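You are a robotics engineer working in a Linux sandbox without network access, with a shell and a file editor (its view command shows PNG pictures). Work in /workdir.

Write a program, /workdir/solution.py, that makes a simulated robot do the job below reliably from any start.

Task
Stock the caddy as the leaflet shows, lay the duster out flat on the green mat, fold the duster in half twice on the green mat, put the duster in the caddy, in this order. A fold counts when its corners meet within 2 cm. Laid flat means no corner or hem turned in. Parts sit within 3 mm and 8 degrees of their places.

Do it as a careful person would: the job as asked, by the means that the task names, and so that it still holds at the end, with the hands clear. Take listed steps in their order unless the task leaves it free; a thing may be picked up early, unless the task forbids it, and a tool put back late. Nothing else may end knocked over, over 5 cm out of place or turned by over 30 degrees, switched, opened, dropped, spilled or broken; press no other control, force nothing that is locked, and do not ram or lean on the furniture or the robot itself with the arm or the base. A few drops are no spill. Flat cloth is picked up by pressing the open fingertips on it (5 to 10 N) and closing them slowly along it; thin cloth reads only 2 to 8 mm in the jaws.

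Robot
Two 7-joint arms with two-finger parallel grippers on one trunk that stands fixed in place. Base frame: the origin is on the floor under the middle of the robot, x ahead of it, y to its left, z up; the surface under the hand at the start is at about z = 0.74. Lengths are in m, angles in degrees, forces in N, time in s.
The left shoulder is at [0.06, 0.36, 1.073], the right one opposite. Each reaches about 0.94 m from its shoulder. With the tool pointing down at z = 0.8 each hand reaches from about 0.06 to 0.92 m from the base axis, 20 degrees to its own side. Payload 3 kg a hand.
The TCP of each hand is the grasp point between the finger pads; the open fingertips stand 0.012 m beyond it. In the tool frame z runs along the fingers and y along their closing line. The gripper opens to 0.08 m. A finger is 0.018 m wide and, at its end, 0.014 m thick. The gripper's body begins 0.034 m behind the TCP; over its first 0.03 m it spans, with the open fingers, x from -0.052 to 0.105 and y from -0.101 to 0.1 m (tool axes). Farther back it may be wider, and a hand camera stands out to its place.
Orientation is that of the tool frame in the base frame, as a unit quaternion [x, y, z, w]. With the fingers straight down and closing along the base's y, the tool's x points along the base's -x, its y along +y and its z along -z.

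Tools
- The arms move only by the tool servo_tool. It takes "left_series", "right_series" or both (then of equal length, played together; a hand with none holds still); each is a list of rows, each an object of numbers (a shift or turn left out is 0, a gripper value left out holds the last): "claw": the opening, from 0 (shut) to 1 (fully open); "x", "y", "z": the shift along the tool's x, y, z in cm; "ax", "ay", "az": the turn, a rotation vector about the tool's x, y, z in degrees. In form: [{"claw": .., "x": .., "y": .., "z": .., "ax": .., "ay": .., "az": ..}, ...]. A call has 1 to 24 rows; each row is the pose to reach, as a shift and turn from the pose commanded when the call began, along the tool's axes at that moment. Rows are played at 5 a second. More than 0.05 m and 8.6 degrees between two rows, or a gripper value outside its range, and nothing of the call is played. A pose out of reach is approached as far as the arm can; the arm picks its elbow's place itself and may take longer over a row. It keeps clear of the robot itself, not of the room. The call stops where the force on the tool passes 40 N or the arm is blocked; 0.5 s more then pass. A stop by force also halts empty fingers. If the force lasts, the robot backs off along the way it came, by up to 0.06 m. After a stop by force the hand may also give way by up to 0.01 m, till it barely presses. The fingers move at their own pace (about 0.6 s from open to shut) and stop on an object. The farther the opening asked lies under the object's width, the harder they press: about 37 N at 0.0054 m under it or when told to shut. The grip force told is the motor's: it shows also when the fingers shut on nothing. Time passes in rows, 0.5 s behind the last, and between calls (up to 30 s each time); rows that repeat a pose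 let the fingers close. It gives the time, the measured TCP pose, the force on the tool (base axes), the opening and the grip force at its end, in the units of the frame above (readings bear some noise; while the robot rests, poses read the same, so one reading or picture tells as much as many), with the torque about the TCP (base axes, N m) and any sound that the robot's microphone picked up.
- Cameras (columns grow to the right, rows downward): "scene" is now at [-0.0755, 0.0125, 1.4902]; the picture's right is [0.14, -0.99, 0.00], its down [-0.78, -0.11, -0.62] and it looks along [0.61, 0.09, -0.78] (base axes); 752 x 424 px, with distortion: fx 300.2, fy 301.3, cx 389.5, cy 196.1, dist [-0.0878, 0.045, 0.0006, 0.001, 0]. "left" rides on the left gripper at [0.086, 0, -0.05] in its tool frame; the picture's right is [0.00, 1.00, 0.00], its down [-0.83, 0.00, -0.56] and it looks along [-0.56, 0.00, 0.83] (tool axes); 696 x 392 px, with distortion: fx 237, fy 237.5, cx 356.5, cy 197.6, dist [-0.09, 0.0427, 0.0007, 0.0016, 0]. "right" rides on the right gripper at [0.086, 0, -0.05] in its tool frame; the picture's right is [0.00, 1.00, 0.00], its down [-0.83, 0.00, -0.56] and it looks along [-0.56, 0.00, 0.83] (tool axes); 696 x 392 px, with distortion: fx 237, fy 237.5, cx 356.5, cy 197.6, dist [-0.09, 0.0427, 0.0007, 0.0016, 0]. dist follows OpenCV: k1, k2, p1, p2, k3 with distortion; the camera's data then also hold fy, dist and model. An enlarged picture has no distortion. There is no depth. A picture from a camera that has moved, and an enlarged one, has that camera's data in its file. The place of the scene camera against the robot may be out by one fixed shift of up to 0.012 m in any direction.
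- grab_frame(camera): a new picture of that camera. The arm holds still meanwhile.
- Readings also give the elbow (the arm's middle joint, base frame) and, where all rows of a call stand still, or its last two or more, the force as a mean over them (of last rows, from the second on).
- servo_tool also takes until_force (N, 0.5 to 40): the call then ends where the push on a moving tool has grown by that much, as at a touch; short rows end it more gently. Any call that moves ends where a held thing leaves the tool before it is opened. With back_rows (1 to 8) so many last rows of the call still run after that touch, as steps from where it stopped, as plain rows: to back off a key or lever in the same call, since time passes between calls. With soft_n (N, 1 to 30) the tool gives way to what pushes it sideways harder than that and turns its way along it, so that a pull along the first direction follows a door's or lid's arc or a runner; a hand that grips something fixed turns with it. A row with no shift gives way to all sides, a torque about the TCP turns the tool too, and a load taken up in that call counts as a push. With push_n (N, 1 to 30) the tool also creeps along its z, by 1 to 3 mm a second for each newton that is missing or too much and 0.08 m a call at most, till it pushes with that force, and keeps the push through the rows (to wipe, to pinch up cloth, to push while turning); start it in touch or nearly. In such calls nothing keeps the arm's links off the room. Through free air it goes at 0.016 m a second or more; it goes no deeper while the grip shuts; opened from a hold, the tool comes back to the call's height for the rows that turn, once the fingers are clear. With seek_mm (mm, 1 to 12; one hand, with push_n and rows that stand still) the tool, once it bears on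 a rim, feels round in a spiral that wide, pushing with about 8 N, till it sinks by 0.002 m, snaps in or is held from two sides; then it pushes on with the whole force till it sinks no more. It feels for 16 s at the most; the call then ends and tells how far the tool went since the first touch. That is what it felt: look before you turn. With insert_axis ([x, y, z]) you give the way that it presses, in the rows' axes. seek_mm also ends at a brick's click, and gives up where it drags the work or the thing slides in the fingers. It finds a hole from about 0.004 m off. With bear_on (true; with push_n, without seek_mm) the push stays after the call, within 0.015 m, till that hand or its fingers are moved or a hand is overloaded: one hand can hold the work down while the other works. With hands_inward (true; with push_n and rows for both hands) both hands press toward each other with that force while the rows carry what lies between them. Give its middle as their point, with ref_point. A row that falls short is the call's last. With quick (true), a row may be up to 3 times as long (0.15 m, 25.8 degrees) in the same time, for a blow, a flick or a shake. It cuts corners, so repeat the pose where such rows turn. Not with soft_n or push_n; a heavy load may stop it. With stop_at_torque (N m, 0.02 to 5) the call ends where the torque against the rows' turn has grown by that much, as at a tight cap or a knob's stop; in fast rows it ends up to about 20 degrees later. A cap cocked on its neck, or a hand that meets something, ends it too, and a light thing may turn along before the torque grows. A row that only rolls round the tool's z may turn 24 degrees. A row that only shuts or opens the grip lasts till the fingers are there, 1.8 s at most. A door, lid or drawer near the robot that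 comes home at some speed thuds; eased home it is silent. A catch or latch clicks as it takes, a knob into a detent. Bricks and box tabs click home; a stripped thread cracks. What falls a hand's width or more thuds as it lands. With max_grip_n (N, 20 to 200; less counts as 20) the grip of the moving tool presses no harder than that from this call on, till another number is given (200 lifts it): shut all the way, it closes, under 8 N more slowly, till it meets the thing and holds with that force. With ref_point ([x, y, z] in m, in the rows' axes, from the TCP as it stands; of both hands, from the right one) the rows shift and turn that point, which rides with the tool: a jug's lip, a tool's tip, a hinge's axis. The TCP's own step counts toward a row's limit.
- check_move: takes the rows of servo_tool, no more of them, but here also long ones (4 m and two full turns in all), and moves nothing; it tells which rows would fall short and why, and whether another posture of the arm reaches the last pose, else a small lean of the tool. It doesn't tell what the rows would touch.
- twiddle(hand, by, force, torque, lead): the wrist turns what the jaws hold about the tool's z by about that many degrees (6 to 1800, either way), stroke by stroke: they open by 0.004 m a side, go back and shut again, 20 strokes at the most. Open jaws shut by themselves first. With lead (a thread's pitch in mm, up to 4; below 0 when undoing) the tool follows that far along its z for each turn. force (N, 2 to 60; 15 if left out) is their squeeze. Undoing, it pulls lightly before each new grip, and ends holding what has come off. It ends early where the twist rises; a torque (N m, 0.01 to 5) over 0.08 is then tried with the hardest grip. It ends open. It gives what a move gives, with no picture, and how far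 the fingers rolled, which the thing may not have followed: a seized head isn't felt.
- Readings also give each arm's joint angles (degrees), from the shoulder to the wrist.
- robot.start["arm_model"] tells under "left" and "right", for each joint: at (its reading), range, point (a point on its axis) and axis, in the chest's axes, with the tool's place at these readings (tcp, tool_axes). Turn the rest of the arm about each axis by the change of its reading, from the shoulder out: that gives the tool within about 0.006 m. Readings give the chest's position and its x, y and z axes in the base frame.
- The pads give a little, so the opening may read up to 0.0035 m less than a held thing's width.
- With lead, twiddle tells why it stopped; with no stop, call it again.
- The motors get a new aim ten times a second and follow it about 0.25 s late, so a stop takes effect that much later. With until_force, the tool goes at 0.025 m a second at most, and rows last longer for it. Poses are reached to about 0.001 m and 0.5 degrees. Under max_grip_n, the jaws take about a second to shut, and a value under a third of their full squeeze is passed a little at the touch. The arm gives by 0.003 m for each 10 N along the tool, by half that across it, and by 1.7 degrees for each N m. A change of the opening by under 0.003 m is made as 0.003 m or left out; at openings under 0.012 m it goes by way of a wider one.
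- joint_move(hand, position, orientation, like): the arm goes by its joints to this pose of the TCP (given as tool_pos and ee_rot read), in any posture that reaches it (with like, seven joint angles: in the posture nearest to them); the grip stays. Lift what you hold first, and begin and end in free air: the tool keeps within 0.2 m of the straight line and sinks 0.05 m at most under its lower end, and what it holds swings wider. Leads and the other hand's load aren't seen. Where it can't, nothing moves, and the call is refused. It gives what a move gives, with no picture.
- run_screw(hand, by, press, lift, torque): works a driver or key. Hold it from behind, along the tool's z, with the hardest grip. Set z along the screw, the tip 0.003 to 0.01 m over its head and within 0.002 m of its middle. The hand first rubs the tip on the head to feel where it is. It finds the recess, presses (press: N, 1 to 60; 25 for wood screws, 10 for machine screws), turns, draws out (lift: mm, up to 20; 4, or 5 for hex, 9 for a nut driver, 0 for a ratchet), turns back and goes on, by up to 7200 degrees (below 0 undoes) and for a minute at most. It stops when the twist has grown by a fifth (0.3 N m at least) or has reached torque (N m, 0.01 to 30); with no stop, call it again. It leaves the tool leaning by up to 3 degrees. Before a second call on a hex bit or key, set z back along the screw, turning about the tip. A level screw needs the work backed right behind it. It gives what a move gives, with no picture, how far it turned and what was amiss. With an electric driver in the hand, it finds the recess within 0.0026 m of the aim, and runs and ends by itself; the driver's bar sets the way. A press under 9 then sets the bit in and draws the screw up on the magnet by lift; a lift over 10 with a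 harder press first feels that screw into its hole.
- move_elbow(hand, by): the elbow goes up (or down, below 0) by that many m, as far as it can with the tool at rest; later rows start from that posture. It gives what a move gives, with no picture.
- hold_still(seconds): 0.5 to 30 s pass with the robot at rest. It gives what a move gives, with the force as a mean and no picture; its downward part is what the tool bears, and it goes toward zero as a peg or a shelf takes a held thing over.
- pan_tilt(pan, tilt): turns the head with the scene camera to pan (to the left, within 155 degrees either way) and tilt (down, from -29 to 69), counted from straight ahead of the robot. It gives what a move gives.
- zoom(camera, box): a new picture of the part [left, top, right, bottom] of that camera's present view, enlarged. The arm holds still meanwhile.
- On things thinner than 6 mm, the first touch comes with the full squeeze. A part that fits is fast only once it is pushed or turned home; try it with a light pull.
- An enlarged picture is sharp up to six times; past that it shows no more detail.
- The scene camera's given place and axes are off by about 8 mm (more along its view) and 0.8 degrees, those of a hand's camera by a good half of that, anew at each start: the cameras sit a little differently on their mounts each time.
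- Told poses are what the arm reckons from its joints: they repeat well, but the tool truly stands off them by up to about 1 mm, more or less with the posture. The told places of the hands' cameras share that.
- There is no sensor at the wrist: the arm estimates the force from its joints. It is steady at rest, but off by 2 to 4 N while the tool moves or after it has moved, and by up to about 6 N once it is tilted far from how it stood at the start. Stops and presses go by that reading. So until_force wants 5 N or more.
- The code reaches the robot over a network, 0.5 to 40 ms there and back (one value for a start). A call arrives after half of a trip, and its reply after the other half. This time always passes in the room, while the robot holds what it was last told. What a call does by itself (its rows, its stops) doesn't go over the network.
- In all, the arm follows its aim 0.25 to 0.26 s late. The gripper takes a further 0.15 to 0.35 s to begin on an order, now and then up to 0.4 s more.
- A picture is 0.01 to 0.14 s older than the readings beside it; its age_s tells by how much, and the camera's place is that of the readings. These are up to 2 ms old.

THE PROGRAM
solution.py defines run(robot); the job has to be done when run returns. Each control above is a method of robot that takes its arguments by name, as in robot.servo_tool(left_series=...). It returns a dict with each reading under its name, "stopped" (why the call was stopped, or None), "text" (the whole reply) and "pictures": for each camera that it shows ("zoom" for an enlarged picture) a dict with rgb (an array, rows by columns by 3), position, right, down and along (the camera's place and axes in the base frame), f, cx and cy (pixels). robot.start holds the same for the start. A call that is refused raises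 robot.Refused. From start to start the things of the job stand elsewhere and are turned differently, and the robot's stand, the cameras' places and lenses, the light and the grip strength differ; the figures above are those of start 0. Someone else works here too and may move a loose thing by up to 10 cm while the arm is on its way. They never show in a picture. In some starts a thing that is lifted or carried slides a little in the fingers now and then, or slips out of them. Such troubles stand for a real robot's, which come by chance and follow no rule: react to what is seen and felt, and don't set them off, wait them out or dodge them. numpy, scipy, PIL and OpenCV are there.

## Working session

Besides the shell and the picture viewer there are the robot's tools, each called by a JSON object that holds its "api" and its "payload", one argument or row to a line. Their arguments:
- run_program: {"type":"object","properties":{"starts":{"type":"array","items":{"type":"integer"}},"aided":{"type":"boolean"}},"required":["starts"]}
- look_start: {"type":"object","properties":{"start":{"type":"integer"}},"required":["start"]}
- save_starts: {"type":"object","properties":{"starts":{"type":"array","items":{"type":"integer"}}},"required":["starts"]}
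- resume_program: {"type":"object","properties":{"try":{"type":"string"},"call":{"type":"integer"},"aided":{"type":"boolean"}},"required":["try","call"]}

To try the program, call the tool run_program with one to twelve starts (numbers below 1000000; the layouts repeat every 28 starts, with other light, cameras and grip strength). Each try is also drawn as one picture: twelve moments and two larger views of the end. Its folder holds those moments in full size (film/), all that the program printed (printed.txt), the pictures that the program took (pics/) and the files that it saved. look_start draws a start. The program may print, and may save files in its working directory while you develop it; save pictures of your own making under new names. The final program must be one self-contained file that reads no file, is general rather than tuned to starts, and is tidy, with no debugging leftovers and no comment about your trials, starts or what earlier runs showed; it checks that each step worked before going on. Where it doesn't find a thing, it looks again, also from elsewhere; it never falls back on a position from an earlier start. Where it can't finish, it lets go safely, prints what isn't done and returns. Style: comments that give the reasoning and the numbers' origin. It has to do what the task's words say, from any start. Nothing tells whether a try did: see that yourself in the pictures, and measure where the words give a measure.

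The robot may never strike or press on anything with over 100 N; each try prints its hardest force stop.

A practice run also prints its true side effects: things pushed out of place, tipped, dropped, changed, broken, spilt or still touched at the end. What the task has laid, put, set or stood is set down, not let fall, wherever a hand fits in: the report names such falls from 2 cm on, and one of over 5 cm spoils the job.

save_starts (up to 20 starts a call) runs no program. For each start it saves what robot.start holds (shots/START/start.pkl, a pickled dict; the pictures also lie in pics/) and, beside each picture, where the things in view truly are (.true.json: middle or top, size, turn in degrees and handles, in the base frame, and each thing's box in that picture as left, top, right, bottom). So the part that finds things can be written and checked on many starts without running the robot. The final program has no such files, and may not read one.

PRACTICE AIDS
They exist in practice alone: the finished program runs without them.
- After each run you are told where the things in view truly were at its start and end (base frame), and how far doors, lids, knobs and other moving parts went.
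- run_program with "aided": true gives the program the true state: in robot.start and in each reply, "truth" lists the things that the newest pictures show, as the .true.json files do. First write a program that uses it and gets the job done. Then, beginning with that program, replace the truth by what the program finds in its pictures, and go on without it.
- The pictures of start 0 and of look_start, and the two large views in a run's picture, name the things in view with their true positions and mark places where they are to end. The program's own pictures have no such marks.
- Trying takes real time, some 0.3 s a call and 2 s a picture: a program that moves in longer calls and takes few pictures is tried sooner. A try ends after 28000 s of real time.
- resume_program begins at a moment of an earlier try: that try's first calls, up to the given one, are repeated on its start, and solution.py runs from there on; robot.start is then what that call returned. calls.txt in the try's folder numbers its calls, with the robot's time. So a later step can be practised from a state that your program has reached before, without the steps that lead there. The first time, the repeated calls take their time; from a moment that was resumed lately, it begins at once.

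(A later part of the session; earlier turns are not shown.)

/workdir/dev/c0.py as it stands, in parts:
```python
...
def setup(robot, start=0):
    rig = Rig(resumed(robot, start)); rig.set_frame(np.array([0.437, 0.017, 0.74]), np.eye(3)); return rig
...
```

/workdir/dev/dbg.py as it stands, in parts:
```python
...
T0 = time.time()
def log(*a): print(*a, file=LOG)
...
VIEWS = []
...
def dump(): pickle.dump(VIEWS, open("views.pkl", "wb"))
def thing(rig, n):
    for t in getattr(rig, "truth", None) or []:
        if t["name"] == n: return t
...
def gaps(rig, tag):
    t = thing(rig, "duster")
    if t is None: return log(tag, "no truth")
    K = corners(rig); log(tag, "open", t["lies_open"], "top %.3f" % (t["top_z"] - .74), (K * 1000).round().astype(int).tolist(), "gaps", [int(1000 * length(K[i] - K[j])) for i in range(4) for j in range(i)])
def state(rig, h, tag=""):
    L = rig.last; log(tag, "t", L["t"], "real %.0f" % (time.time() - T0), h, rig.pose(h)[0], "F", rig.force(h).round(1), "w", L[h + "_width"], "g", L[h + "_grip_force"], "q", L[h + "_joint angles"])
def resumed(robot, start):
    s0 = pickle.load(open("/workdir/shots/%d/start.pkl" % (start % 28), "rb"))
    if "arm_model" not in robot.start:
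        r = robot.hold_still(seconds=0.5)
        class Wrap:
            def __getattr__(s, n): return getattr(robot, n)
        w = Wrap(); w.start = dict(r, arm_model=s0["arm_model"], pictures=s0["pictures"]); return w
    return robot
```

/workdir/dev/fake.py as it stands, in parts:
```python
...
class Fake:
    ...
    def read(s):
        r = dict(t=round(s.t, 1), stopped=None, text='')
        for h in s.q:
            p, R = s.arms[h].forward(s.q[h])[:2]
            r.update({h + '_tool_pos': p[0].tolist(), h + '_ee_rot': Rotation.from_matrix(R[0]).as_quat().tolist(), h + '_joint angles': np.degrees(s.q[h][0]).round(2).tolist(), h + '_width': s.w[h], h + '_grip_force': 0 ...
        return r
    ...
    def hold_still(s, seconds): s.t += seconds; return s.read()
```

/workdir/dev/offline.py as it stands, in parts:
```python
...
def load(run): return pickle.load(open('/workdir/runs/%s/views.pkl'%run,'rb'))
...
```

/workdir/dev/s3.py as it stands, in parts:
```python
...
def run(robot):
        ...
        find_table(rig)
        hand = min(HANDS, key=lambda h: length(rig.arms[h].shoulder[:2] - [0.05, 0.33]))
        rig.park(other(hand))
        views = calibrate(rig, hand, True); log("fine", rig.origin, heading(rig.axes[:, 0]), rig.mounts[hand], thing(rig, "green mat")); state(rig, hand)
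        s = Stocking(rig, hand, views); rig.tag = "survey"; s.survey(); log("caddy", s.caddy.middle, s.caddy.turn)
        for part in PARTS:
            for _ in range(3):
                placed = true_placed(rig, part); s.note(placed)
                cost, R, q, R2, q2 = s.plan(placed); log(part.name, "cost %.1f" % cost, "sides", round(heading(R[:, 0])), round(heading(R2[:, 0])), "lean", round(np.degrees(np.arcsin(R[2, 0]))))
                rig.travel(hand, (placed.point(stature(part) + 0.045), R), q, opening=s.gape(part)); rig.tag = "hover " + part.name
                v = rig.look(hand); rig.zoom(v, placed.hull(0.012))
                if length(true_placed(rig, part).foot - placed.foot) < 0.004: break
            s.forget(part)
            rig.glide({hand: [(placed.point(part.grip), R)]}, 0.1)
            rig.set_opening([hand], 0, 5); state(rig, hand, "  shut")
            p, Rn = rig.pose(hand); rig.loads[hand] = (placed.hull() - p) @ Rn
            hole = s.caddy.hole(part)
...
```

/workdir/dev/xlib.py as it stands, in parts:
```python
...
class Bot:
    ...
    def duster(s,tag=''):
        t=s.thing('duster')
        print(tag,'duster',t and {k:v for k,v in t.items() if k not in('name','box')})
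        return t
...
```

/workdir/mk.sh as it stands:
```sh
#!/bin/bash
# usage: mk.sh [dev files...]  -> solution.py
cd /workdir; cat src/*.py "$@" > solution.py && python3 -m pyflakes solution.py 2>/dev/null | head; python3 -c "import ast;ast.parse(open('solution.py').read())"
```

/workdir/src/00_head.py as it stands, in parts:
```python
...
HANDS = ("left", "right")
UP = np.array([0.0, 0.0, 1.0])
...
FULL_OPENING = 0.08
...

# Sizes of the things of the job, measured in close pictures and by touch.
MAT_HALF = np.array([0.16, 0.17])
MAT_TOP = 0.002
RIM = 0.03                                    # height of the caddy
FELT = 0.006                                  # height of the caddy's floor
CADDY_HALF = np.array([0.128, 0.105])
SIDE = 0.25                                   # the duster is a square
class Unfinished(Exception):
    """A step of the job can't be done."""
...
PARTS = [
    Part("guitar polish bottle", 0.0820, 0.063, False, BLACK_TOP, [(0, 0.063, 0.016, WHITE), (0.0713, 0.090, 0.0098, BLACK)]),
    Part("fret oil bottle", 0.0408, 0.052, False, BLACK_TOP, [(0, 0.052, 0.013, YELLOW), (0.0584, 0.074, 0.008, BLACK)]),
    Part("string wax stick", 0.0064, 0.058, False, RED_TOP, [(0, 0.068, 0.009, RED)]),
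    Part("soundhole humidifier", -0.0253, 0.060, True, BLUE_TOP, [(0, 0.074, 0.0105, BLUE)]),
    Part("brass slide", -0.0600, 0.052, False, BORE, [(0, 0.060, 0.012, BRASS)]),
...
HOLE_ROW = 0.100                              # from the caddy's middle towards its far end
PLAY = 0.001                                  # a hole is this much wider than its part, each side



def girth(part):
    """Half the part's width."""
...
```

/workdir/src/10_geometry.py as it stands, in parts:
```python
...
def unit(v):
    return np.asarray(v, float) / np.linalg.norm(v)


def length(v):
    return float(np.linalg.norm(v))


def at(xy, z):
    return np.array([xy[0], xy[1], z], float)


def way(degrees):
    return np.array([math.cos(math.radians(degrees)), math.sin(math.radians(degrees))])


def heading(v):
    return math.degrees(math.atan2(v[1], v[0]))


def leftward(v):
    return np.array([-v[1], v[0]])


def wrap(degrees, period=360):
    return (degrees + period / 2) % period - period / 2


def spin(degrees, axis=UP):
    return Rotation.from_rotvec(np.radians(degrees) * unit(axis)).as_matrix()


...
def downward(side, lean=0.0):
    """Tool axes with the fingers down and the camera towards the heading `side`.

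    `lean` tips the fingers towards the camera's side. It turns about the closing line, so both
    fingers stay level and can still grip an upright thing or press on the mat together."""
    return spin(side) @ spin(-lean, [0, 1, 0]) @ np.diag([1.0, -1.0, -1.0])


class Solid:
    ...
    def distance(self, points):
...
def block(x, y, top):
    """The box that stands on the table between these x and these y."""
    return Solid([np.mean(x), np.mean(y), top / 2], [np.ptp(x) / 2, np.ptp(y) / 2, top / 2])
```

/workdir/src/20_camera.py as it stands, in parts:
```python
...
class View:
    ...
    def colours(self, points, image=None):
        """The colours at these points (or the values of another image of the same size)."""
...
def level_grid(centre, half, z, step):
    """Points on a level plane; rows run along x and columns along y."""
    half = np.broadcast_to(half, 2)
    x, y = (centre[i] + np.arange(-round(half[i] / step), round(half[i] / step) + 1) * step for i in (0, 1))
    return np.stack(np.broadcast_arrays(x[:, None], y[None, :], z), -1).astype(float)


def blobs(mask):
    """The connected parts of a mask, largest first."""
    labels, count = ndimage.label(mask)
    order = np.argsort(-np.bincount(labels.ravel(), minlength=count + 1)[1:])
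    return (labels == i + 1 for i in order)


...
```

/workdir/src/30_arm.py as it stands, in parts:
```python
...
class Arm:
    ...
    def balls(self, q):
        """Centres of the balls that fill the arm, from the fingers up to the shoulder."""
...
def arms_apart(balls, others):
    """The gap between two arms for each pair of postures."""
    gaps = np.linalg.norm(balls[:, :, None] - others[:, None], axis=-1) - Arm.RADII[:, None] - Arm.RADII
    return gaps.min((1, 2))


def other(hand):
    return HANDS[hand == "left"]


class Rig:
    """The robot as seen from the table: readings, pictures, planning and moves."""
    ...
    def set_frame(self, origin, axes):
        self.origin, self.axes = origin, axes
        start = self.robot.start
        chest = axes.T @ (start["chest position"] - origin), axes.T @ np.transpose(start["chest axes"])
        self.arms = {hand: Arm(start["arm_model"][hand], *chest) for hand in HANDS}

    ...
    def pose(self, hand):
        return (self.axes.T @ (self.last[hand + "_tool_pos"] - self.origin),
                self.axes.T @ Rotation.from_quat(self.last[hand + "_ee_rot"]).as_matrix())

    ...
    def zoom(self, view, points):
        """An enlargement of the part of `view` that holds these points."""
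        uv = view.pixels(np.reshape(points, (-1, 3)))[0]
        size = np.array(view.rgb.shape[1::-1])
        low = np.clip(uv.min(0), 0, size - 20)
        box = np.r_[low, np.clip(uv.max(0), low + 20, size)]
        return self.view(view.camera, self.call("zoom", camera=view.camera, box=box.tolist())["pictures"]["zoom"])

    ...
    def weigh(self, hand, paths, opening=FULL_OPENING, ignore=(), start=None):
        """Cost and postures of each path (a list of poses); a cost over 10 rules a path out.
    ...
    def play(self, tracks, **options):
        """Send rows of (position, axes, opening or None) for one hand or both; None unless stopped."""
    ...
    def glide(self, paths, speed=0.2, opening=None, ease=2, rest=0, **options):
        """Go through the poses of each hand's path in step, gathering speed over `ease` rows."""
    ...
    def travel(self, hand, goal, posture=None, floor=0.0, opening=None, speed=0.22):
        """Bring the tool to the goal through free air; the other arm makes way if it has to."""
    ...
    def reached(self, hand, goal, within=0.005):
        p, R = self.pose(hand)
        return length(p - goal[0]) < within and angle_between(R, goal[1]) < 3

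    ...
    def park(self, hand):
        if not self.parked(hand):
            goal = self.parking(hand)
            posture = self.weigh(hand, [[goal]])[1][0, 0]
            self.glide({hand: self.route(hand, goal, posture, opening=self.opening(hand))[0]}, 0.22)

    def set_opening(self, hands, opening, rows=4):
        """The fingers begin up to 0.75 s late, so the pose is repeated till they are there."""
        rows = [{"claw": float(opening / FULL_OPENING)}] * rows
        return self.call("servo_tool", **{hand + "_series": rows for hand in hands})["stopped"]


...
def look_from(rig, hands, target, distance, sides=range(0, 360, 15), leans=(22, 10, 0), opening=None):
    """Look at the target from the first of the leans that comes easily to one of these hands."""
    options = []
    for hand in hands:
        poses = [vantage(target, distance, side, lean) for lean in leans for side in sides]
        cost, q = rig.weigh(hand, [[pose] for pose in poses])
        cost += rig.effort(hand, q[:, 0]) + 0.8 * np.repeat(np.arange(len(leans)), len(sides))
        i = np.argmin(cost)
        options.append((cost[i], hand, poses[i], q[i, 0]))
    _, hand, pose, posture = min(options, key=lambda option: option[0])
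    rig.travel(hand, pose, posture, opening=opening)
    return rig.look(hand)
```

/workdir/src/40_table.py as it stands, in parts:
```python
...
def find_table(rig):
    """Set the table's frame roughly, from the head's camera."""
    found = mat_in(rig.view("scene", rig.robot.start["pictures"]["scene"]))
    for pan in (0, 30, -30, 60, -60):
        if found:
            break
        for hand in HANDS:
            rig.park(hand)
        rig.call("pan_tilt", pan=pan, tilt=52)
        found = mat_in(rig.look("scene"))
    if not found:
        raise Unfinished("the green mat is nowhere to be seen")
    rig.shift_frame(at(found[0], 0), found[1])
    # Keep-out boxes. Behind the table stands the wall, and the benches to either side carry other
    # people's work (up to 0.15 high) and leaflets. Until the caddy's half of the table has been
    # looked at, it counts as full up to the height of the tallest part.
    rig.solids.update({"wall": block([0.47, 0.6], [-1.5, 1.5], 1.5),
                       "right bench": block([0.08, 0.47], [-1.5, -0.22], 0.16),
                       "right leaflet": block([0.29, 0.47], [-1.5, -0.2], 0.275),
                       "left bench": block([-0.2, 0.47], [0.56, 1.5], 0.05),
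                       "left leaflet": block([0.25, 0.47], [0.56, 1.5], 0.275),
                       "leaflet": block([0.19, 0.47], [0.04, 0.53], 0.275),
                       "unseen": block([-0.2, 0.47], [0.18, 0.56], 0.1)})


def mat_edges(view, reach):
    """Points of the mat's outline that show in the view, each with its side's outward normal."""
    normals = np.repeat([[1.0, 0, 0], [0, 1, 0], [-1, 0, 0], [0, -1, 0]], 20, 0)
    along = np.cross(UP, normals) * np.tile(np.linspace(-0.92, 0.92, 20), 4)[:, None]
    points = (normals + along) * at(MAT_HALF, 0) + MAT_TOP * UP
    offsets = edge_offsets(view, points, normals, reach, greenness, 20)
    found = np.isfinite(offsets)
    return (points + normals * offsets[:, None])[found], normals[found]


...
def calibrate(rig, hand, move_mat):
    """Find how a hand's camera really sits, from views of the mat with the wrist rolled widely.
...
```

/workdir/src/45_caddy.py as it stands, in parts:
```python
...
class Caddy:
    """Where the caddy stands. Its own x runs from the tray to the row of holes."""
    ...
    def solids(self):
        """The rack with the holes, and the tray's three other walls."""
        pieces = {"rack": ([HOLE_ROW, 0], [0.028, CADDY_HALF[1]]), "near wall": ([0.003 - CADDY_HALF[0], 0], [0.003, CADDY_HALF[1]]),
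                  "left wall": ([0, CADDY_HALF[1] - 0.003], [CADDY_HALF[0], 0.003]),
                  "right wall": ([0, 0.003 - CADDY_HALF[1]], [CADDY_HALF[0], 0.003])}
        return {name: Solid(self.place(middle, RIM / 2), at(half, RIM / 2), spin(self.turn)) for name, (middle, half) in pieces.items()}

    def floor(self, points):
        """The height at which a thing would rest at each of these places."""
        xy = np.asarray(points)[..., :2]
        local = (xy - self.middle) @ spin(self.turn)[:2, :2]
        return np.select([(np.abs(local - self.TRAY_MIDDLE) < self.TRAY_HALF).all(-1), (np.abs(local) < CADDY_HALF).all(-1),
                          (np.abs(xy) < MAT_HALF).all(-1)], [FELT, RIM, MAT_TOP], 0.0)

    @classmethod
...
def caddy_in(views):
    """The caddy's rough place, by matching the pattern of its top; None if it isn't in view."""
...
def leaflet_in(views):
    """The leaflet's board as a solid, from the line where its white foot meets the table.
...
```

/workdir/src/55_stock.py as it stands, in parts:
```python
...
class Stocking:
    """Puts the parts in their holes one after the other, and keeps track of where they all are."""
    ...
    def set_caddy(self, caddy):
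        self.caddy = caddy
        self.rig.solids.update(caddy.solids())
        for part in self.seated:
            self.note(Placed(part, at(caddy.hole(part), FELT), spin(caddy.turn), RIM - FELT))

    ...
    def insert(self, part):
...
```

View /workdir/view/m.png

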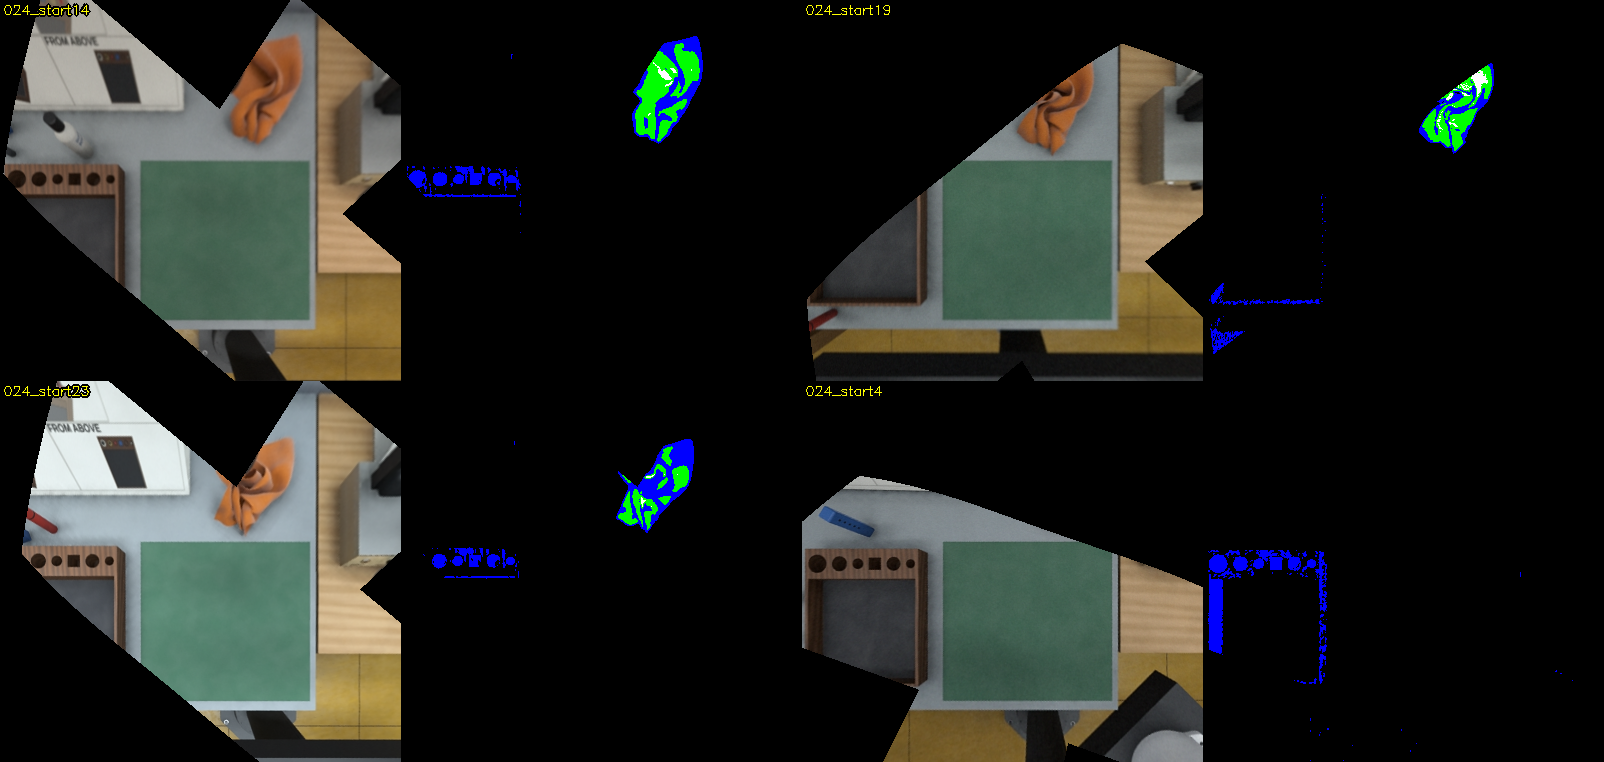

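```bash
cd /workdir && cat > src/60_outline.py <<'E'


# ------------------------------------------------------------------------ seeing the duster

def on_table(points, margin=0.0):
    return (np.asarray(points)[..., :2] > TABLE_EDGES + margin).all(-1)


def orange(view, points, caddy):
    """Which of the points show the duster's colour, and which show at all.

    The limit lies halfway between the duster and the mat or table. Wood is nearer to it in hue, so
    the test is stricter on the caddy's walls and on the benches."""
    shades, seen = view.colours(points, view.shades)
    red, green, blue = np.moveaxis(shades, -1, 0)
    wood = ~on_table(points) | caddy.walls(points, 0.012)
    return seen & (red - green > np.where(wood, 0.47, 0.22)) & (green - blue > np.where(wood, 0.3, 0.08)), seen


class Shape:
    """The duster as seen from above: its outline, counter-clockwise, and the tightest box round it."""

    def __init__(self, outline, whole):
        points = outline.astype(np.float32)
        moments = cv2.moments(points * 1000)
        self.outline = outline if cv2.contourArea(points, True) > 0 else outline[::-1]
        self.whole = whole
        self.area = moments["m00"] / 1e6
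        self.middle = np.array([moments["m10"], moments["m01"]]) / moments["m00"] / 1000
        box = cv2.boxPoints(cv2.minAreaRect(points * 1000)).astype(float) / 1000
        self.box = np.array(sorted(box, key=lambda corner: heading(corner - box.mean(0))))
        # The points that lie farthest out towards the corners of the box.
        self.corners = np.array([self.farthest(unit(self.box[i] - self.box[i - 1]) + unit(self.box[i] - self.box[i - 3])) for i in range(4)])

    def farthest(self, direction):
        return self.outline[np.argmax(self.outline @ direction)]

    def around(self, point, radius):
        """The two places where the outline, followed either way from near this point, is that far from it."""
        ring = np.roll(self.outline, -np.argmin(np.linalg.norm(self.outline - point, axis=1)), 0)
        beyond = np.flatnonzero(np.linalg.norm(ring - point, axis=1) > radius)
        return ring[beyond[-1]], ring[beyond[0]]

    def inward(self, point):
        """The way into the cloth from a point of its outline; at a corner, the bisector."""
        before, after = self.around(point, 0.03)
        return leftward(unit(after - before))

    def ends(self):
        """The two points of the outline that are farthest apart."""
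        direction = max((way(angle) for angle in range(0, 180, 3)), key=lambda direction: np.ptp(self.outline @ direction))
        return self.farthest(direction), self.farthest(-direction)

    def hems(self, shortest):
        """Stretches between two bends of the outline that are all but straight and no longer than
        a hem, as (start, end) with the cloth on their left. A hem may be wavy, which draws it in."""
        simple = cv2.approxPolyDP((self.outline * 1000).astype(np.float32), 4, True)[:, 0] / 1000
        bends = []
        for point in simple:
            before, after = self.around(point, 0.025)
            if wrap(heading(after - point) - heading(point - before)) > 25:
                bends.append(np.argmin(np.linalg.norm(self.outline - point, axis=1)))
        for i, j in itertools.permutations(bends, 2):
            stretch = np.roll(self.outline, -i, 0)[:(j - i) % len(self.outline) + 1]
            if shortest < length(stretch[-1] - stretch[0]) < SIDE + 0.012:
                off = (stretch - stretch[0]) @ leftward(unit(stretch[-1] - stretch[0]))
                if -0.012 < off.min() and off.max() < 0.03:
                    yield stretch[0], stretch[-1]

    def sides(self):
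        """From each corner to the next."""
        return np.roll(self.corners, -1, 0) - self.corners

    def holds(self, points, margin=0.0):
        """Which of the points lie more than `margin` inside the outline."""
        outline = (self.outline[::3] * 1000).astype(np.float32)
        return np.array([cv2.pointPolygonTest(outline, tuple(1000 * point[:2]), True) > 1000 * margin for point in points])


def shape_in(view, caddy, middle, half, step):
    """The largest orange patch within `half` of this place, if it is large enough to be the duster."""
    grid = level_grid(middle, half, MAT_TOP + 0.002, step)
    mask, seen = orange(view, grid, caddy)
    patch = next(blobs(ndimage.binary_opening(mask, iterations=2)), None)
    if patch is None or patch.sum() * step ** 2 < 0.004:
        return None
    patch = ndimage.binary_dilation(patch, iterations=3, mask=mask)   # gives the corners their tips back
    outline = max(cv2.findContours(patch.astype(np.uint8), cv2.RETR_EXTERNAL, cv2.CHAIN_APPROX_NONE)[0], key=len)[:, 0]
    whole = not (patch & ~ndimage.binary_erosion(seen, iterations=2)).any()
    return Shape(grid[outline[:, 1], outline[:, 0], :2], whole)


def find_duster(rig, caddy, expected):
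    """Look straight down on the duster: where it is expected, and else all over the table."""
    places = [expected, [0.12, 0], [0.3, 0], [0, 0.3], [0, -0.15], [0.2, 0.3]]
    for _ in range(9):
        if not places:
            break
        view = look_from(rig, HANDS, at(places.pop(0), 0), 0.42, opening=FULL_OPENING)
        shape = shape_in(view, caddy, [0.12, 0.1], [0.36, 0.5], 0.003)
        if shape and shape.whole:
            low, high = shape.outline.min(0) - 0.02, shape.outline.max(0) + 0.02
            enlarged = rig.zoom(view, [at(point + 0.02 * unit(point - shape.middle), 0) for point in shape.outline[::5]])
            return shape_in(enlarged, caddy, (low + high) / 2, (high - low) / 2, 0.001) or shape
        if shape:
            places.insert(0, shape.middle)
    raise Unfinished("the duster can't be found")
E
cat > src/65_duster.py <<'E'


# ---------------------------------------------------------------------- handling the duster

# The fingers close along `inward` and end at `point`. With `slide`, the outer finger starts on the
# mat and sweeps the hem up against the inner one, so that the hem stands between the pads and falls
# out flat when they open. `tilt` lowers the outer finger, to get under more than the top layer.
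Grip = namedtuple("Grip", "point inward opening slide tilt")

HOLD = 0.02       # how much of a hem is taken between the pads
INSET = 0.018     # from a corner to the middle of the fingers: their half width and as much to spare
SKIM = 0.0175     # the TCP's height at which the fingertips pass just over one layer on the mat


def hem_grip(edge, inward, hold=HOLD, tilt=0.0):
    opening = hold + 0.008
    return Grip(edge + hold * inward, inward, opening, opening / 2, tilt)


def tip_grip(tip, inward):
    """With a finger to either side of a pointed end."""
    return Grip(tip + 0.02 * inward, leftward(inward), 0.05, 0.0, 0.0)


def stations(grip, points):
    """Waypoints (x, y, z, turn of the hand) that begin at the grip."""
    side = heading(grip.inward) + 90
    return [(*grip.point, SKIM, side)] + [(*xy, z, side + turn) for xy, z, turn in points]


def laying(hang):
    """The hands' way for laying down cloth that hangs this far: (distance before the end, height).

    They come down a little less steeply than the cloth is paid out, which drags its far end by
    0.06 and so pulls it straight."""
    return [(hang + 0.06, hang + 0.065), (hang + 0.06, hang + 0.025), (hang + 0.01, hang - 0.005), (0.045, 0.035), (0.02, SKIM), (0, SKIM)]


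class Duster:
    """Lays the duster out, folds it and puts it away, looking at it anew after every move."""

    def __init__(self, rig, stocking):
        self.rig, self.stocking = rig, stocking
        self.shape = None
        self.trail = None    # the heading of the end that was laid down first, where true hems lie

    def look(self, expected):
        self.shape = find_duster(self.rig, self.stocking.caddy, expected)
        return self.shape

    # Choosing hands and ways.

    def choose(self, options, penalties):
        """The easiest of the options, each of which has waypoints for one grip or for two.

        Gives its cost and index, and for each grip the hand, its poses and its first posture."""
        rig, options, weighed, best = self.rig, np.array(options), {}, None
        count = options.shape[1]
        for hand, j, flip in itertools.product(HANDS, range(count), (0, 180)):
            paths = [[(station[:3], downward(station[3] + flip)) for station in option[j]] for option in options]
            weighed[hand, j, flip] = (paths, *rig.weigh(hand, paths, 0.04))
        for hands, flips in itertools.product(itertools.permutations(HANDS, count), itertools.product((0, 180), repeat=count)):
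            paths, costs, postures = zip(*(weighed[key] for key in zip(hands, range(count), flips)))
            cost = np.sum(costs, 0) + penalties
            if count == 2:
                gaps = arms_apart(*(rig.arms[hand].balls(q.reshape(-1, 7)) for hand, q in zip(hands, postures)))
                cost += 10 * np.maximum(0, 1 - gaps.reshape(len(options), -1).min(1) / 0.03) ** 2
            i = np.argmin(cost)
            if best is None or cost[i] < best[0]:
                best = cost[i], i, [(hand, path[i], q[i, 0]) for hand, path, q in zip(hands, paths, postures)]
        return best

    def free(self, points):
        """Whether cloth can lie at all of these places."""
        points = np.array([at(point, 0.01) for point in points])
        return on_table(points, 0.005).all() and all(solid.distance(points).min() > 0.01 for solid in self.rig.solids.values())

    def plan_lay(self, grips, hang, flat):
        """Where and how to lay the duster down once it hangs from these grips. If it is to come to
        lie flat, that has to be on the mat, with its far hem within reach for folding."""
        middle = np.mean([grip.point for grip in grips], 0)
        line = grips[0].point - grips[1].point if len(grips) == 2 else 0.1 * leftward(grips[0].inward)
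        if flat:
            directions = [axis + off for axis in range(0, 360, 90) for off in (0, -9, 9)]
            centres = level_grid([0, 0], 0.02, 0, 0.02)[..., :2].reshape(-1, 2)
        else:
            directions, centres = range(0, 360, 30), np.array([[x, y] for x in (0, 0.04, 0.08) for y in (-0.04, 0, 0.02)])
        options, penalties, places = [], [], []
        for direction, centre in itertools.product(directions, centres):
            ahead, across = way(direction), way(direction + 90)
            end = centre + (hang - HOLD) / 2 * ahead
            half = SIDE / 2 if flat else length(line) / 2 + 0.01
            front = [end + HOLD * ahead + side * half * across for side in (-1, 1)]
            back = [end - hang * ahead + side * min(half, SIDE / 2) * across for side in (-1, 1)]
            if not ((np.abs(front + back) < MAT_HALF - 0.01).all() if flat else self.free(front + back)):
                continue
            far = max(length(end - hang * ahead - arm.shoulder[:2]) for arm in self.rig.arms.values())
            for turn in wrap(direction + np.array([-90, 90]) - heading(line)):
                if abs(turn) < 150:
                    steps = [(end - before * ahead, z, 1) for before, z in laying(hang)]
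                    top, height = steps[0][:2]
                    steps[:0] = [(middle + (top - middle) * share, height * rise, share) for share, rise in ((0.15, 0.4), (0.6, 0.85))]
                    # The stroke after letting go, and for the planning's sake the next grip.
                    steps += [(end + 0.03 * ahead, SKIM, 1), (end - (hang - HOLD) * ahead, SKIM if flat else 0.15, 1)]
                    options.append([stations(grip, [(xy + spin(share * turn)[:2, :2] @ (grip.point - middle), z, share * turn)
                                                    for xy, z, share in steps]) for grip in grips])
                    penalties.append(0.004 * abs(turn) + 8 * length(centre) + 15 * max(0, far - 0.75))
                    places.append((direction, centre))
        if not options:
            return math.inf, None, None
        cost, i, hands = self.choose(options, np.array(penalties))
        return cost, places[i], [(hand, path[:-1], posture) for hand, path, posture in hands]

    # Pinching and letting go.

    def unmoved(self, hand, grip):
        """Whether the cloth round the grip still lies as it was seen. Raised cloth looks larger from
        the side, so only places well inside and well outside of the outline are compared."""
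        points = level_grid(grip.point, 0.08, MAT_TOP + 0.002, 0.008).reshape(-1, 3)
        cloth, seen = orange(self.rig.look(hand), points, self.stocking.caddy)
        inside, outside = seen & self.shape.holds(points, 0.006), seen & ~self.shape.holds(points, -0.025)
        return (inside & ~cloth).sum() <= 0.08 * inside.sum() + 1 and (outside & cloth).sum() <= 0.15 * outside.sum() + 1

    def has_cloth(self, hand):
        """One layer reads 1.5 mm, and empty jaws read nil."""
        return 0.0006 < self.rig.opening(hand) < 0.02

    def pinch(self, hand, grip):
        """Press the open fingertips on the cloth and close them slowly."""
        rig = self.rig
        p, R = rig.pose(hand)
        slide = at(grip.slide * grip.inward, 0)
        rows = [(p, R, grip.opening)] * 4 + [(p + slide * k / 3, R, grip.opening) for k in (1, 2, 3) if grip.slide]
        rows += [(p + slide, R, grip.opening * k / 5) for k in (4, 3, 2, 1, 0, 0, 0, 0)]
        stopped = rig.play({hand: rows}, push_n=5)
        rig.set_opening([hand], 0, 2)
        return not stopped and self.has_cloth(hand)

    def take(self, grips, hands):
        """Bring the hands over their grips, see that the duster is still there, and pinch it."""
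        rig, low = self.rig, {}
        for grip, (hand, path, _) in zip(grips, hands):
            rise = (grip.opening / 2 + 0.014) * math.sin(math.radians(grip.tilt))
            low[hand] = (at(grip.point - grip.slide * grip.inward, SKIM + rise),
                         spin(-grip.tilt, at(leftward(grip.inward), 0)) @ path[0][1])
        # Each hand comes in by itself, well apart from the other; the last stretch they go together.
        middle = np.mean([p for p, _ in low.values()], 0)
        for grip, (hand, _, posture) in list(zip(grips, hands)) * 2:
            goal = low[hand][0] + 0.3 * (low[hand][0] - middle) + 0.11 * UP, low[hand][1]
            if not rig.reached(hand, goal, 0.03):
                rig.travel(hand, goal, posture, opening=grip.opening)
        rig.glide({hand: [(p + 0.065 * UP, R)] for hand, (p, R) in low.items()}, 0.15)
        if not all(rig.reached(hand, (p + 0.065 * UP, R)) and self.unmoved(hand, grip) for grip, (hand, (p, R)) in zip(grips, low.items())):
            return False
        rig.glide({hand: [(p + 0.015 * UP, R)] for hand, (p, R) in low.items()}, 0.1, ease=1)
        rig.glide({hand: [pose] for hand, pose in low.items()}, 0.025, ease=1, until_force=8)
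        if all(self.pinch(hand, grip) for hand, grip in zip(low, grips)):
            return True
        self.let_go({hand: [] for hand in low})
        return False

    def let_go(self, strokes, opening=0.03):
        """Open, stroke the hem down flat with the back finger, and rise."""
        rig = self.rig
        rig.set_opening(strokes, opening)
        ends = {hand: ([rig.pose(hand)] + stroke)[-1] for hand, stroke in strokes.items()}
        rig.glide({hand: [(p, R), (p + 0.03 * UP, R)] for hand, (p, R) in ends.items()}, 0.06, ease=1)
        rig.glide({hand: [(at(p, max(p[2] + 0.04, 0.12)), R)] for hand, (p, R) in ends.items()}, 0.15)

    # Laying it out.

    def lay(self, grips, hang, flat=False, limit=10):
        """Lift the duster by these grips till it hangs, and lay it down in one drawn-out move.
        False, with nothing moved, if the arms can't do that."""
        rig = self.rig
        cost, place, hands = self.plan_lay(grips, hang, flat)
        if cost > limit:
            return False
        if self.take(grips, hands):
            rig.glide({hand: path[1:4] for hand, path, _ in hands}, 0.15, ease=4, rest=4)
            rig.glide({hand: path[4:-1] for hand, path, _ in hands}, 0.11, ease=3)
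            self.let_go({hand: path[-1:] for hand, path, _ in hands})
            self.trail = place[0] + 180
            self.look(place[1])
        else:
            self.look(self.shape.middle)
        return True

    def spread(self):
        """One move towards laying the duster flat.

        Whatever it hangs from, a corner hangs lowest and is laid down first, with a hem to either
        side of it. Held at both ends of such a hem, the duster lies down more open than before; held
        by its two far ends, it makes a triangle with whole hems; held by a whole hem, it lies flat."""
        shape = self.shape
        if self.trail is not None:
            hems = [(a, b) for a, b in shape.hems(0.165) if unit(b - a) @ way(self.trail + 90) > 0.35]
            for a, b in sorted(hems, key=lambda hem: -length(hem[1] - hem[0]))[:3]:
                grips = [hem_grip(edge, leftward(unit(b - a))) for edge in (shape.around(a, INSET)[1], shape.around(b, INSET)[0])]
                whole = length(b - a) > SIDE - 0.03
                if self.lay(grips, SIDE - 0.015 + (0 if whole else 0.015), whole):
                    return
            a, b = shape.ends()
            if length(b - a) > 0.28 and self.lay([tip_grip(a, unit(b - a)), tip_grip(b, unit(a - b))], 0.17):
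                return
        # A heap is taken by its nearest lobe.
        for direction in ([] if self.trail is None else [self.trail]) + [180, 225, 135, 270, 90, 0]:
            tip = shape.farthest(way(direction))
            if self.lay([tip_grip(tip, shape.inward(tip))], 0.32):
                return
        raise Unfinished("the duster lies out of reach")

    def lies_flat(self):
        shape = self.shape
        return (shape.area > 0.93 * SIDE ** 2 and (np.linalg.norm(shape.corners - shape.box, axis=1) < 0.014).all()
                and (np.abs(shape.outline) < MAT_HALF).all())

    # Folding it.

    def plan_fold(self, choices, end):
        """Each choice is a list of grips with the places where they are to end, and a penalty."""
        options = []
        for moves, _ in choices:
            # An arch a third as high as it is long keeps the carried half slack, so the other stays put.
            arch = [(0.06, 0.035), (0.3, 0.075), (0.5, 0.085), (0.7, 0.07), (0.94, end + 0.013), (1, end)]
            options.append([stations(grip, [(grip.point + (goal - grip.point) * share, z, 0) for share, z in arch]
                                     + [(goal + 0.03 * unit(goal - grip.point), end, 0)]) for grip, goal in moves])
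        return self.choose(options, np.array([penalty for _, penalty in choices]))

    def fold(self, choices, end):
        cost, i, hands = self.plan_fold(choices, end)
        if cost > 15:
            return False
        if self.take([grip for grip, _ in choices[i][0]], hands):
            self.rig.glide({hand: path[1:-1] for hand, path, _ in hands}, 0.1, ease=4)
            self.let_go({hand: path[-1:] for hand, path, _ in hands}, 0.04)
        self.look(self.shape.middle)
        return True

    def fold_first(self):
        """Both hands carry one hem over onto the one across from it."""
        corners, sides, choices = self.shape.corners, self.shape.sides(), []
        for k in range(4):
            along, goal_along = unit(sides[k]), -unit(sides[k - 2])
            moves = [(hem_grip(corners[i] + sign * INSET * along, leftward(along), tilt=1.0),
                      corners[j] + sign * INSET * goal_along - HOLD * leftward(goal_along)) for i, j, sign in ((k, k - 1, 1), (k - 3, k - 2, -1))]
            # The hands keep their distance, and share out any difference in the lengths of the two hems.
            slack = (length(sides[k - 2]) - length(sides[k])) / 2 * goal_along
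            moves = [(grip, goal + sign * slack) for (grip, goal), sign in zip(moves, (1, -1))]
            choices.append((moves, 1 + way(self.trail or 0) @ leftward(along)))
        return self.fold(choices, SKIM + 0.0015)

    def fold_second(self):
        """One hand carries a short edge, both layers of it, over onto the other."""
        corners, sides, choices = self.shape.corners, self.shape.sides(), []
        for k in np.argsort(np.linalg.norm(sides, axis=1))[:2]:
            inward, outward = leftward(unit(sides[k])), -leftward(unit(sides[k - 2]))
            grip = hem_grip(corners[k] + sides[k] / 2, inward, 0.023, 2.5)
            choices.append(([(grip, corners[k - 2] + sides[k - 2] / 2 - 0.023 * outward)], 1 + inward[1]))
        return self.fold(choices, SKIM + 0.0035)
E
python3 - <<'E'
import re
p='/workdir/src/00_head.py'; s=open(p).read()
s=s.replace("MAT_TOP = 0.002\n","MAT_TOP = 0.002\nTABLE_EDGES = np.array([-0.18, -0.185])       # the near one and the right one\n").replace("each side\n\n\n\n","each side\n\n\n")
open(p,'w').write(s)
p='/workdir/src/45_caddy.py'; s=open(p).read()
s=s.replace('''    def floor(self, points):
        """The height at which a thing would rest at each of these places."""
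        xy = np.asarray(points)[..., :2]
        local = (xy - self.middle) @ spin(self.turn)[:2, :2]
        return np.select([(np.abs(local - self.TRAY_MIDDLE) < self.TRAY_HALF).all(-1), (np.abs(local) < CADDY_HALF).all(-1),
                          (np.abs(xy) < MAT_HALF).all(-1)], [FELT, RIM, MAT_TOP], 0.0)
''','''    def local(self, points):
        return (np.asarray(points)[..., :2] - self.middle) @ spin(self.turn)[:2, :2]

    def in_tray(self, points, margin=0.0):
        return (np.abs(self.local(points) - self.TRAY_MIDDLE) < self.TRAY_HALF - margin).all(-1)

    def walls(self, points, margin=0.0):
        """Which of the places are on the wood round the tray."""
        return (np.abs(self.local(points)) < CADDY_HALF + margin).all(-1) & ~self.in_tray(points, margin)

    def floor(self, points):
        """The height at which a thing would rest at each of these places."""
        on_mat = (np.abs(np.asarray(points)[..., :2]) < MAT_HALF).all(-1)
        return np.select([self.in_tray(points), self.walls(points), on_mat], [FELT, RIM, MAT_TOP], 0.0)
''')
open(p,'w').write(s)
p='/workdir/src/30_arm.py'; s=open(p).read()
s=s.replace('''    _, hand, pose, posture = min(options, key=lambda option: option[0])
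''','''    _, hand, pose, posture = min(options, key=lambda option: option[0])
    rig.park(other(hand))
''')
open(p,'w').write(s)
E
cat > dev/k0.py <<'E'
# cloth-only development: the caddy is not stocked, but the planner treats it as stocked
SHOTS = []
def tile(im, tag):
    s = min(300 / im.shape[1], 300 / im.shape[0]); im = cv2.resize(im, None, fx=s, fy=s, interpolation=cv2.INTER_AREA)
    cv2.putText(im, tag, (3, 14), 0, .45, (0, 0, 0), 3); cv2.putText(im, tag, (3, 14), 0, .45, (0, 255, 255), 1); SHOTS.append(im)
    cv2.imwrite("t%02d.jpg" % len(SHOTS), im); return im
def marks(im, P, col, r=2, text=None):
    for k, p in enumerate(P):
        u = (int((0.25 - (p[1] - CEN[1]) ) * 600), int((0.25 - (p[0] - CEN[0])) * 600)); cv2.circle(im, u, r, col, -1 if r < 4 else 1)
        if text: cv2.putText(im, str(k), (u[0] + 4, u[1] - 3), 0, .4, col, 1)
CEN = [0.06, 0.0]
_shape_in = shape_in
LAST = {}
def shape_in(view, *a):
    LAST["view"] = view; return _shape_in(view, *a)
_look = Duster.look
def look(self, expected):
    rig = self.rig; rig.tag = "top"; s = _look(self, expected); rig.tag = ""
    CEN[:] = [0.05, 0.0] if s.middle[1] < 0.2 and s.middle[0] < 0.2 else s.middle
    rgb, seen = LAST["view"].colours(level_grid(CEN, 0.25, 0.004, 1 / 600)); im = np.ascontiguousarray((rgb * seen[..., None]).astype(np.uint8)[::-1, ::-1, ::-1])
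    t = thing(rig, "duster")
    if t: marks(im, corners(rig), (255, 0, 0), 2, True)
    log("%6.1f" % rig.last["t"], "call", rig.n, "LOOK area %.3f" % (s.area / SIDE ** 2), "mid", (s.middle * 1000).round(), "sides", (np.linalg.norm(s.sides(), axis=1) * 1000).round(), "short", (np.linalg.norm(s.corners - s.box, axis=1) * 1000).round(), "real %.0f" % (time.time() - T0))
    gaps(rig, "        truth")
    LAST["im"] = tile(im, "%d c%d a%.2f o%s" % (len(SHOTS) + 1, rig.n, s.area / SIDE ** 2, t and t["lies_open"])); return s
Duster.look = look
_take = Duster.take
def take(self, grips, hands):
    for g, (h, _, _) in zip(grips, hands): marks(LAST["im"], [g.point], (0, 0, 255) if h == "right" else (0, 255, 0), 5)
    cv2.imwrite("t%02d.jpg" % len(SHOTS), LAST["im"])
    r = _take(self, grips, hands); rig = self.rig
    log("%6.1f" % rig.last["t"], "call", rig.n, "take", r, [(h, (g.point * 1000).round().tolist(), "slide" if g.slide else "tip", round(rig.opening(h) * 1000, 1)) for g, (h, _, _) in zip(grips, hands)]); return r
Duster.take = take
_unm = Duster.unmoved
def unm(self, hand, grip):
    self.rig.tag = "hover"; r = _unm(self, hand, grip); self.rig.tag = ""
    if not r: log("        MOVED?", hand, len(VIEWS) - 1)
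    return r
Duster.unmoved = unm
_pl = Duster.plan_lay
def pl(self, grips, hang, flat):
    t = time.process_time(); r = _pl(self, grips, hang, flat)
    log("        plan", len(grips), "span %.3f" % length(grips[0].point - grips[-1].point), hang, flat, "cost %.1f" % r[0], r[1], "cpu %.1f" % (time.process_time() - t)); return r
Duster.plan_lay = pl
_pf = Duster.plan_fold
def pf(self, *a):
    r = _pf(self, *a); log("        plan fold cost %.1f" % r[0], r[1]); return r
Duster.plan_fold = pf
_lg = Duster.let_go
def lg(self, strokes, *a):
    log("        let go", [(h, round(self.rig.opening(h) * 1000, 1), (self.rig.pose(h)[0] * 1000).round().tolist()) for h in strokes]); return _lg(self, strokes, *a)
Duster.let_go = lg
def cloth_setup(robot):
    rig = Rig(robot); find_table(rig)
    hand = min(HANDS, key=lambda h: length(rig.arms[h].shoulder[:2] - [0.05, 0.33])); rig.park(other(hand))
    views = calibrate(rig, hand, True); log("fine", rig.origin, heading(rig.axes[:, 0]), rig.mounts[hand])
    s = Stocking(rig, hand); s.seated = list(PARTS); s.set_caddy(caddy_in(views) or Caddy([0.01, 0.306], 0)); rig.solids["leaflet"] = leaflet_in(views) or rig.solids["leaflet"]
    rig.solids["unseen"] = block([0.15, 0.47], [0.2, 0.56], 0.1)
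    rig.park(hand); calibrate(rig, other(hand), False); log("second", rig.mounts[other(hand)])
    pickle.dump(dict(origin=rig.origin, axes=rig.axes, mounts=rig.mounts, greys=rig.greys, caddy=(s.caddy.middle, s.caddy.turn), hand=hand, start={k: v for k, v in robot.start.items() if k != "pictures"}), open("setup.pkl", "wb"))
    return rig, s
def cloth_resume(robot, run):
    d = pickle.load(open("/workdir/runs/%s/setup.pkl" % run, "rb")); r = robot.hold_still(seconds=0.5)
    class Wrap:
        def __getattr__(s, n): return getattr(robot, n)
    w = Wrap(); w.start = dict(r, arm_model=d["start"]["arm_model"]); rig = Rig(w); rig.n = 1
    rig.set_frame(d["origin"], d["axes"]); rig.mounts, rig.greys = d["mounts"], d["greys"]; keep_out(rig)
    s = Stocking(rig, d["hand"]); s.seated = list(PARTS); s.set_caddy(Caddy(*d["caddy"])); rig.solids["unseen"] = block([0.15, 0.47], [0.2, 0.56], 0.1)
    pickle.dump(d, open("setup.pkl", "wb"))
    return rig, s
E
python3 - <<'E'
p='/workdir/src/40_table.py'; s=open(p).read()
a=s.index("    # Keep-out boxes."); b=s.index("def mat_edges")
s=s[:a]+'''    keep_out(rig)


def keep_out(rig):
    """Behind the table stands the wall, and the benches to either side carry other people's work
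    (up to 0.15 high) and leaflets. Until the caddy's half of the table has been looked at, it counts
    as full up to the height of the tallest part."""
    rig.solids.update({"wall": block([0.47, 0.6], [-1.5, 1.5], 1.5),
                       "right bench": block([0.09, 0.47], [-1.5, -0.222], 0.16),
                       "right leaflet": block([0.29, 0.47], [-1.5, -0.2], 0.275),
                       "left bench": block([-0.2, 0.47], [0.56, 1.5], 0.05),
                       "left leaflet": block([0.25, 0.47], [0.56, 1.5], 0.275),
                       "leaflet": block([0.185, 0.47], [0.05, 0.53], 0.275),
                       "unseen": block([-0.2, 0.47], [0.18, 0.56], 0.1)})


'''+s[b:]
open(p,'w').write(s)
E
cat > dev/k1.py <<'E'
def run(robot):
    try:
        rig, s = cloth_setup(robot); d = Duster(rig, s); d.look([0.28, -0.02])
        for _ in range(7):
            if d.lies_flat(): break
            d.spread()
        if d.lies_flat():
            log("FLAT"); d.fold_first(); log("FOLD1"); d.fold_second(); log("FOLD2")
    except Unfinished as e: log("UNFINISHED", e); print(e)
    finally: dump(); log("real %.0f" % (time.time() - T0))
E
./mk.sh dev/dbg.py dev/k0.py dev/k1.py; cat dev/fake.py | head -60
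```

```text
"""A kinematic stand-in for the robot: checks rows and planning without the simulator."""
import pickle, numpy as np, json, glob
from scipy.spatial.transform import Rotation
class Fake:
    class Refused(Exception): pass
    def __init__(s, n, S):
        s.start = pickle.load(open('/workdir/shots/%d/start.pkl' % n, 'rb')); s.S = S
        s.arms = {h: S.Arm(s.start['arm_model'][h], np.array(s.start['chest position']), np.eye(3)) for h in S.HANDS}
        s.q = {h: np.radians(s.start[h + '_joint angles'])[None] for h in S.HANDS}; s.w = {h: 0.08 for h in S.HANDS}; s.t = 0; s.trace = []; s.short = []
        s.T = {}
        for f in glob.glob('/workdir/shots/%d/pics/*.true.json' % n):
            for t in json.load(open(f))['things']: s.T[t['name']] = t
    def read(s):
        r = dict(t=round(s.t, 1), stopped=None, text='')
        for h in s.q:
            p, R = s.arms[h].forward(s.q[h])[:2]
            r.update({h + '_tool_pos': p[0].tolist(), h + '_ee_rot': Rotation.from_matrix(R[0]).as_quat().tolist(), h + '_joint angles': np.degrees(s.q[h][0]).round(2).tolist(), h + '_width': s.w[h], h + '_grip_force': 0, h + '_ft_force': [0, 0, 0]})
        return r
    def servo_tool(s, left_series=None, right_series=None, **k):
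        ser = {h: x for h, x in (('left', left_series), ('right', right_series)) if x}
        base = {h: [a[0] for a in s.arms[h].forward(s.q[h])[:2]] for h in ser}; prev = dict(base)
        n = len(next(iter(ser.values()))); assert 1 <= n <= 24 and all(len(x) == n for x in ser.values())
        for i in range(n):
            for h, rows in ser.items():
                g = rows[i].get; p0, R0 = base[h]
                p = p0 + R0 @ np.array([g('x', 0), g('y', 0), g('z', 0)]) / 100; R = R0 @ Rotation.from_rotvec([g('ax', 0), g('ay', 0), g('az', 0)], degrees=True).as_matrix()
                assert np.linalg.norm(p - prev[h][0]) < 0.05 + 1e-9 or s.short, 'shift'
                assert s.S.angle_between(R, prev[h][1]) < 8.6 or s.short, 'turn'
                prev[h] = p, R
                s.q[h], m = s.arms[h].solve(p[None], R[None], s.q[h], 5)
                if m[0] > 0.003: s.short.append((round(s.t, 1), h, round(float(m[0]), 3)))
                if 'claw' in rows[i]: s.w[h] = rows[i]['claw'] * 0.08
            s.t += 0.2; s.trace.append((s.t, dict(s.q), dict(s.w)))
        s.t += 0.5
        return s.read()
    def hold_still(s, seconds): s.t += seconds; return s.read()
```

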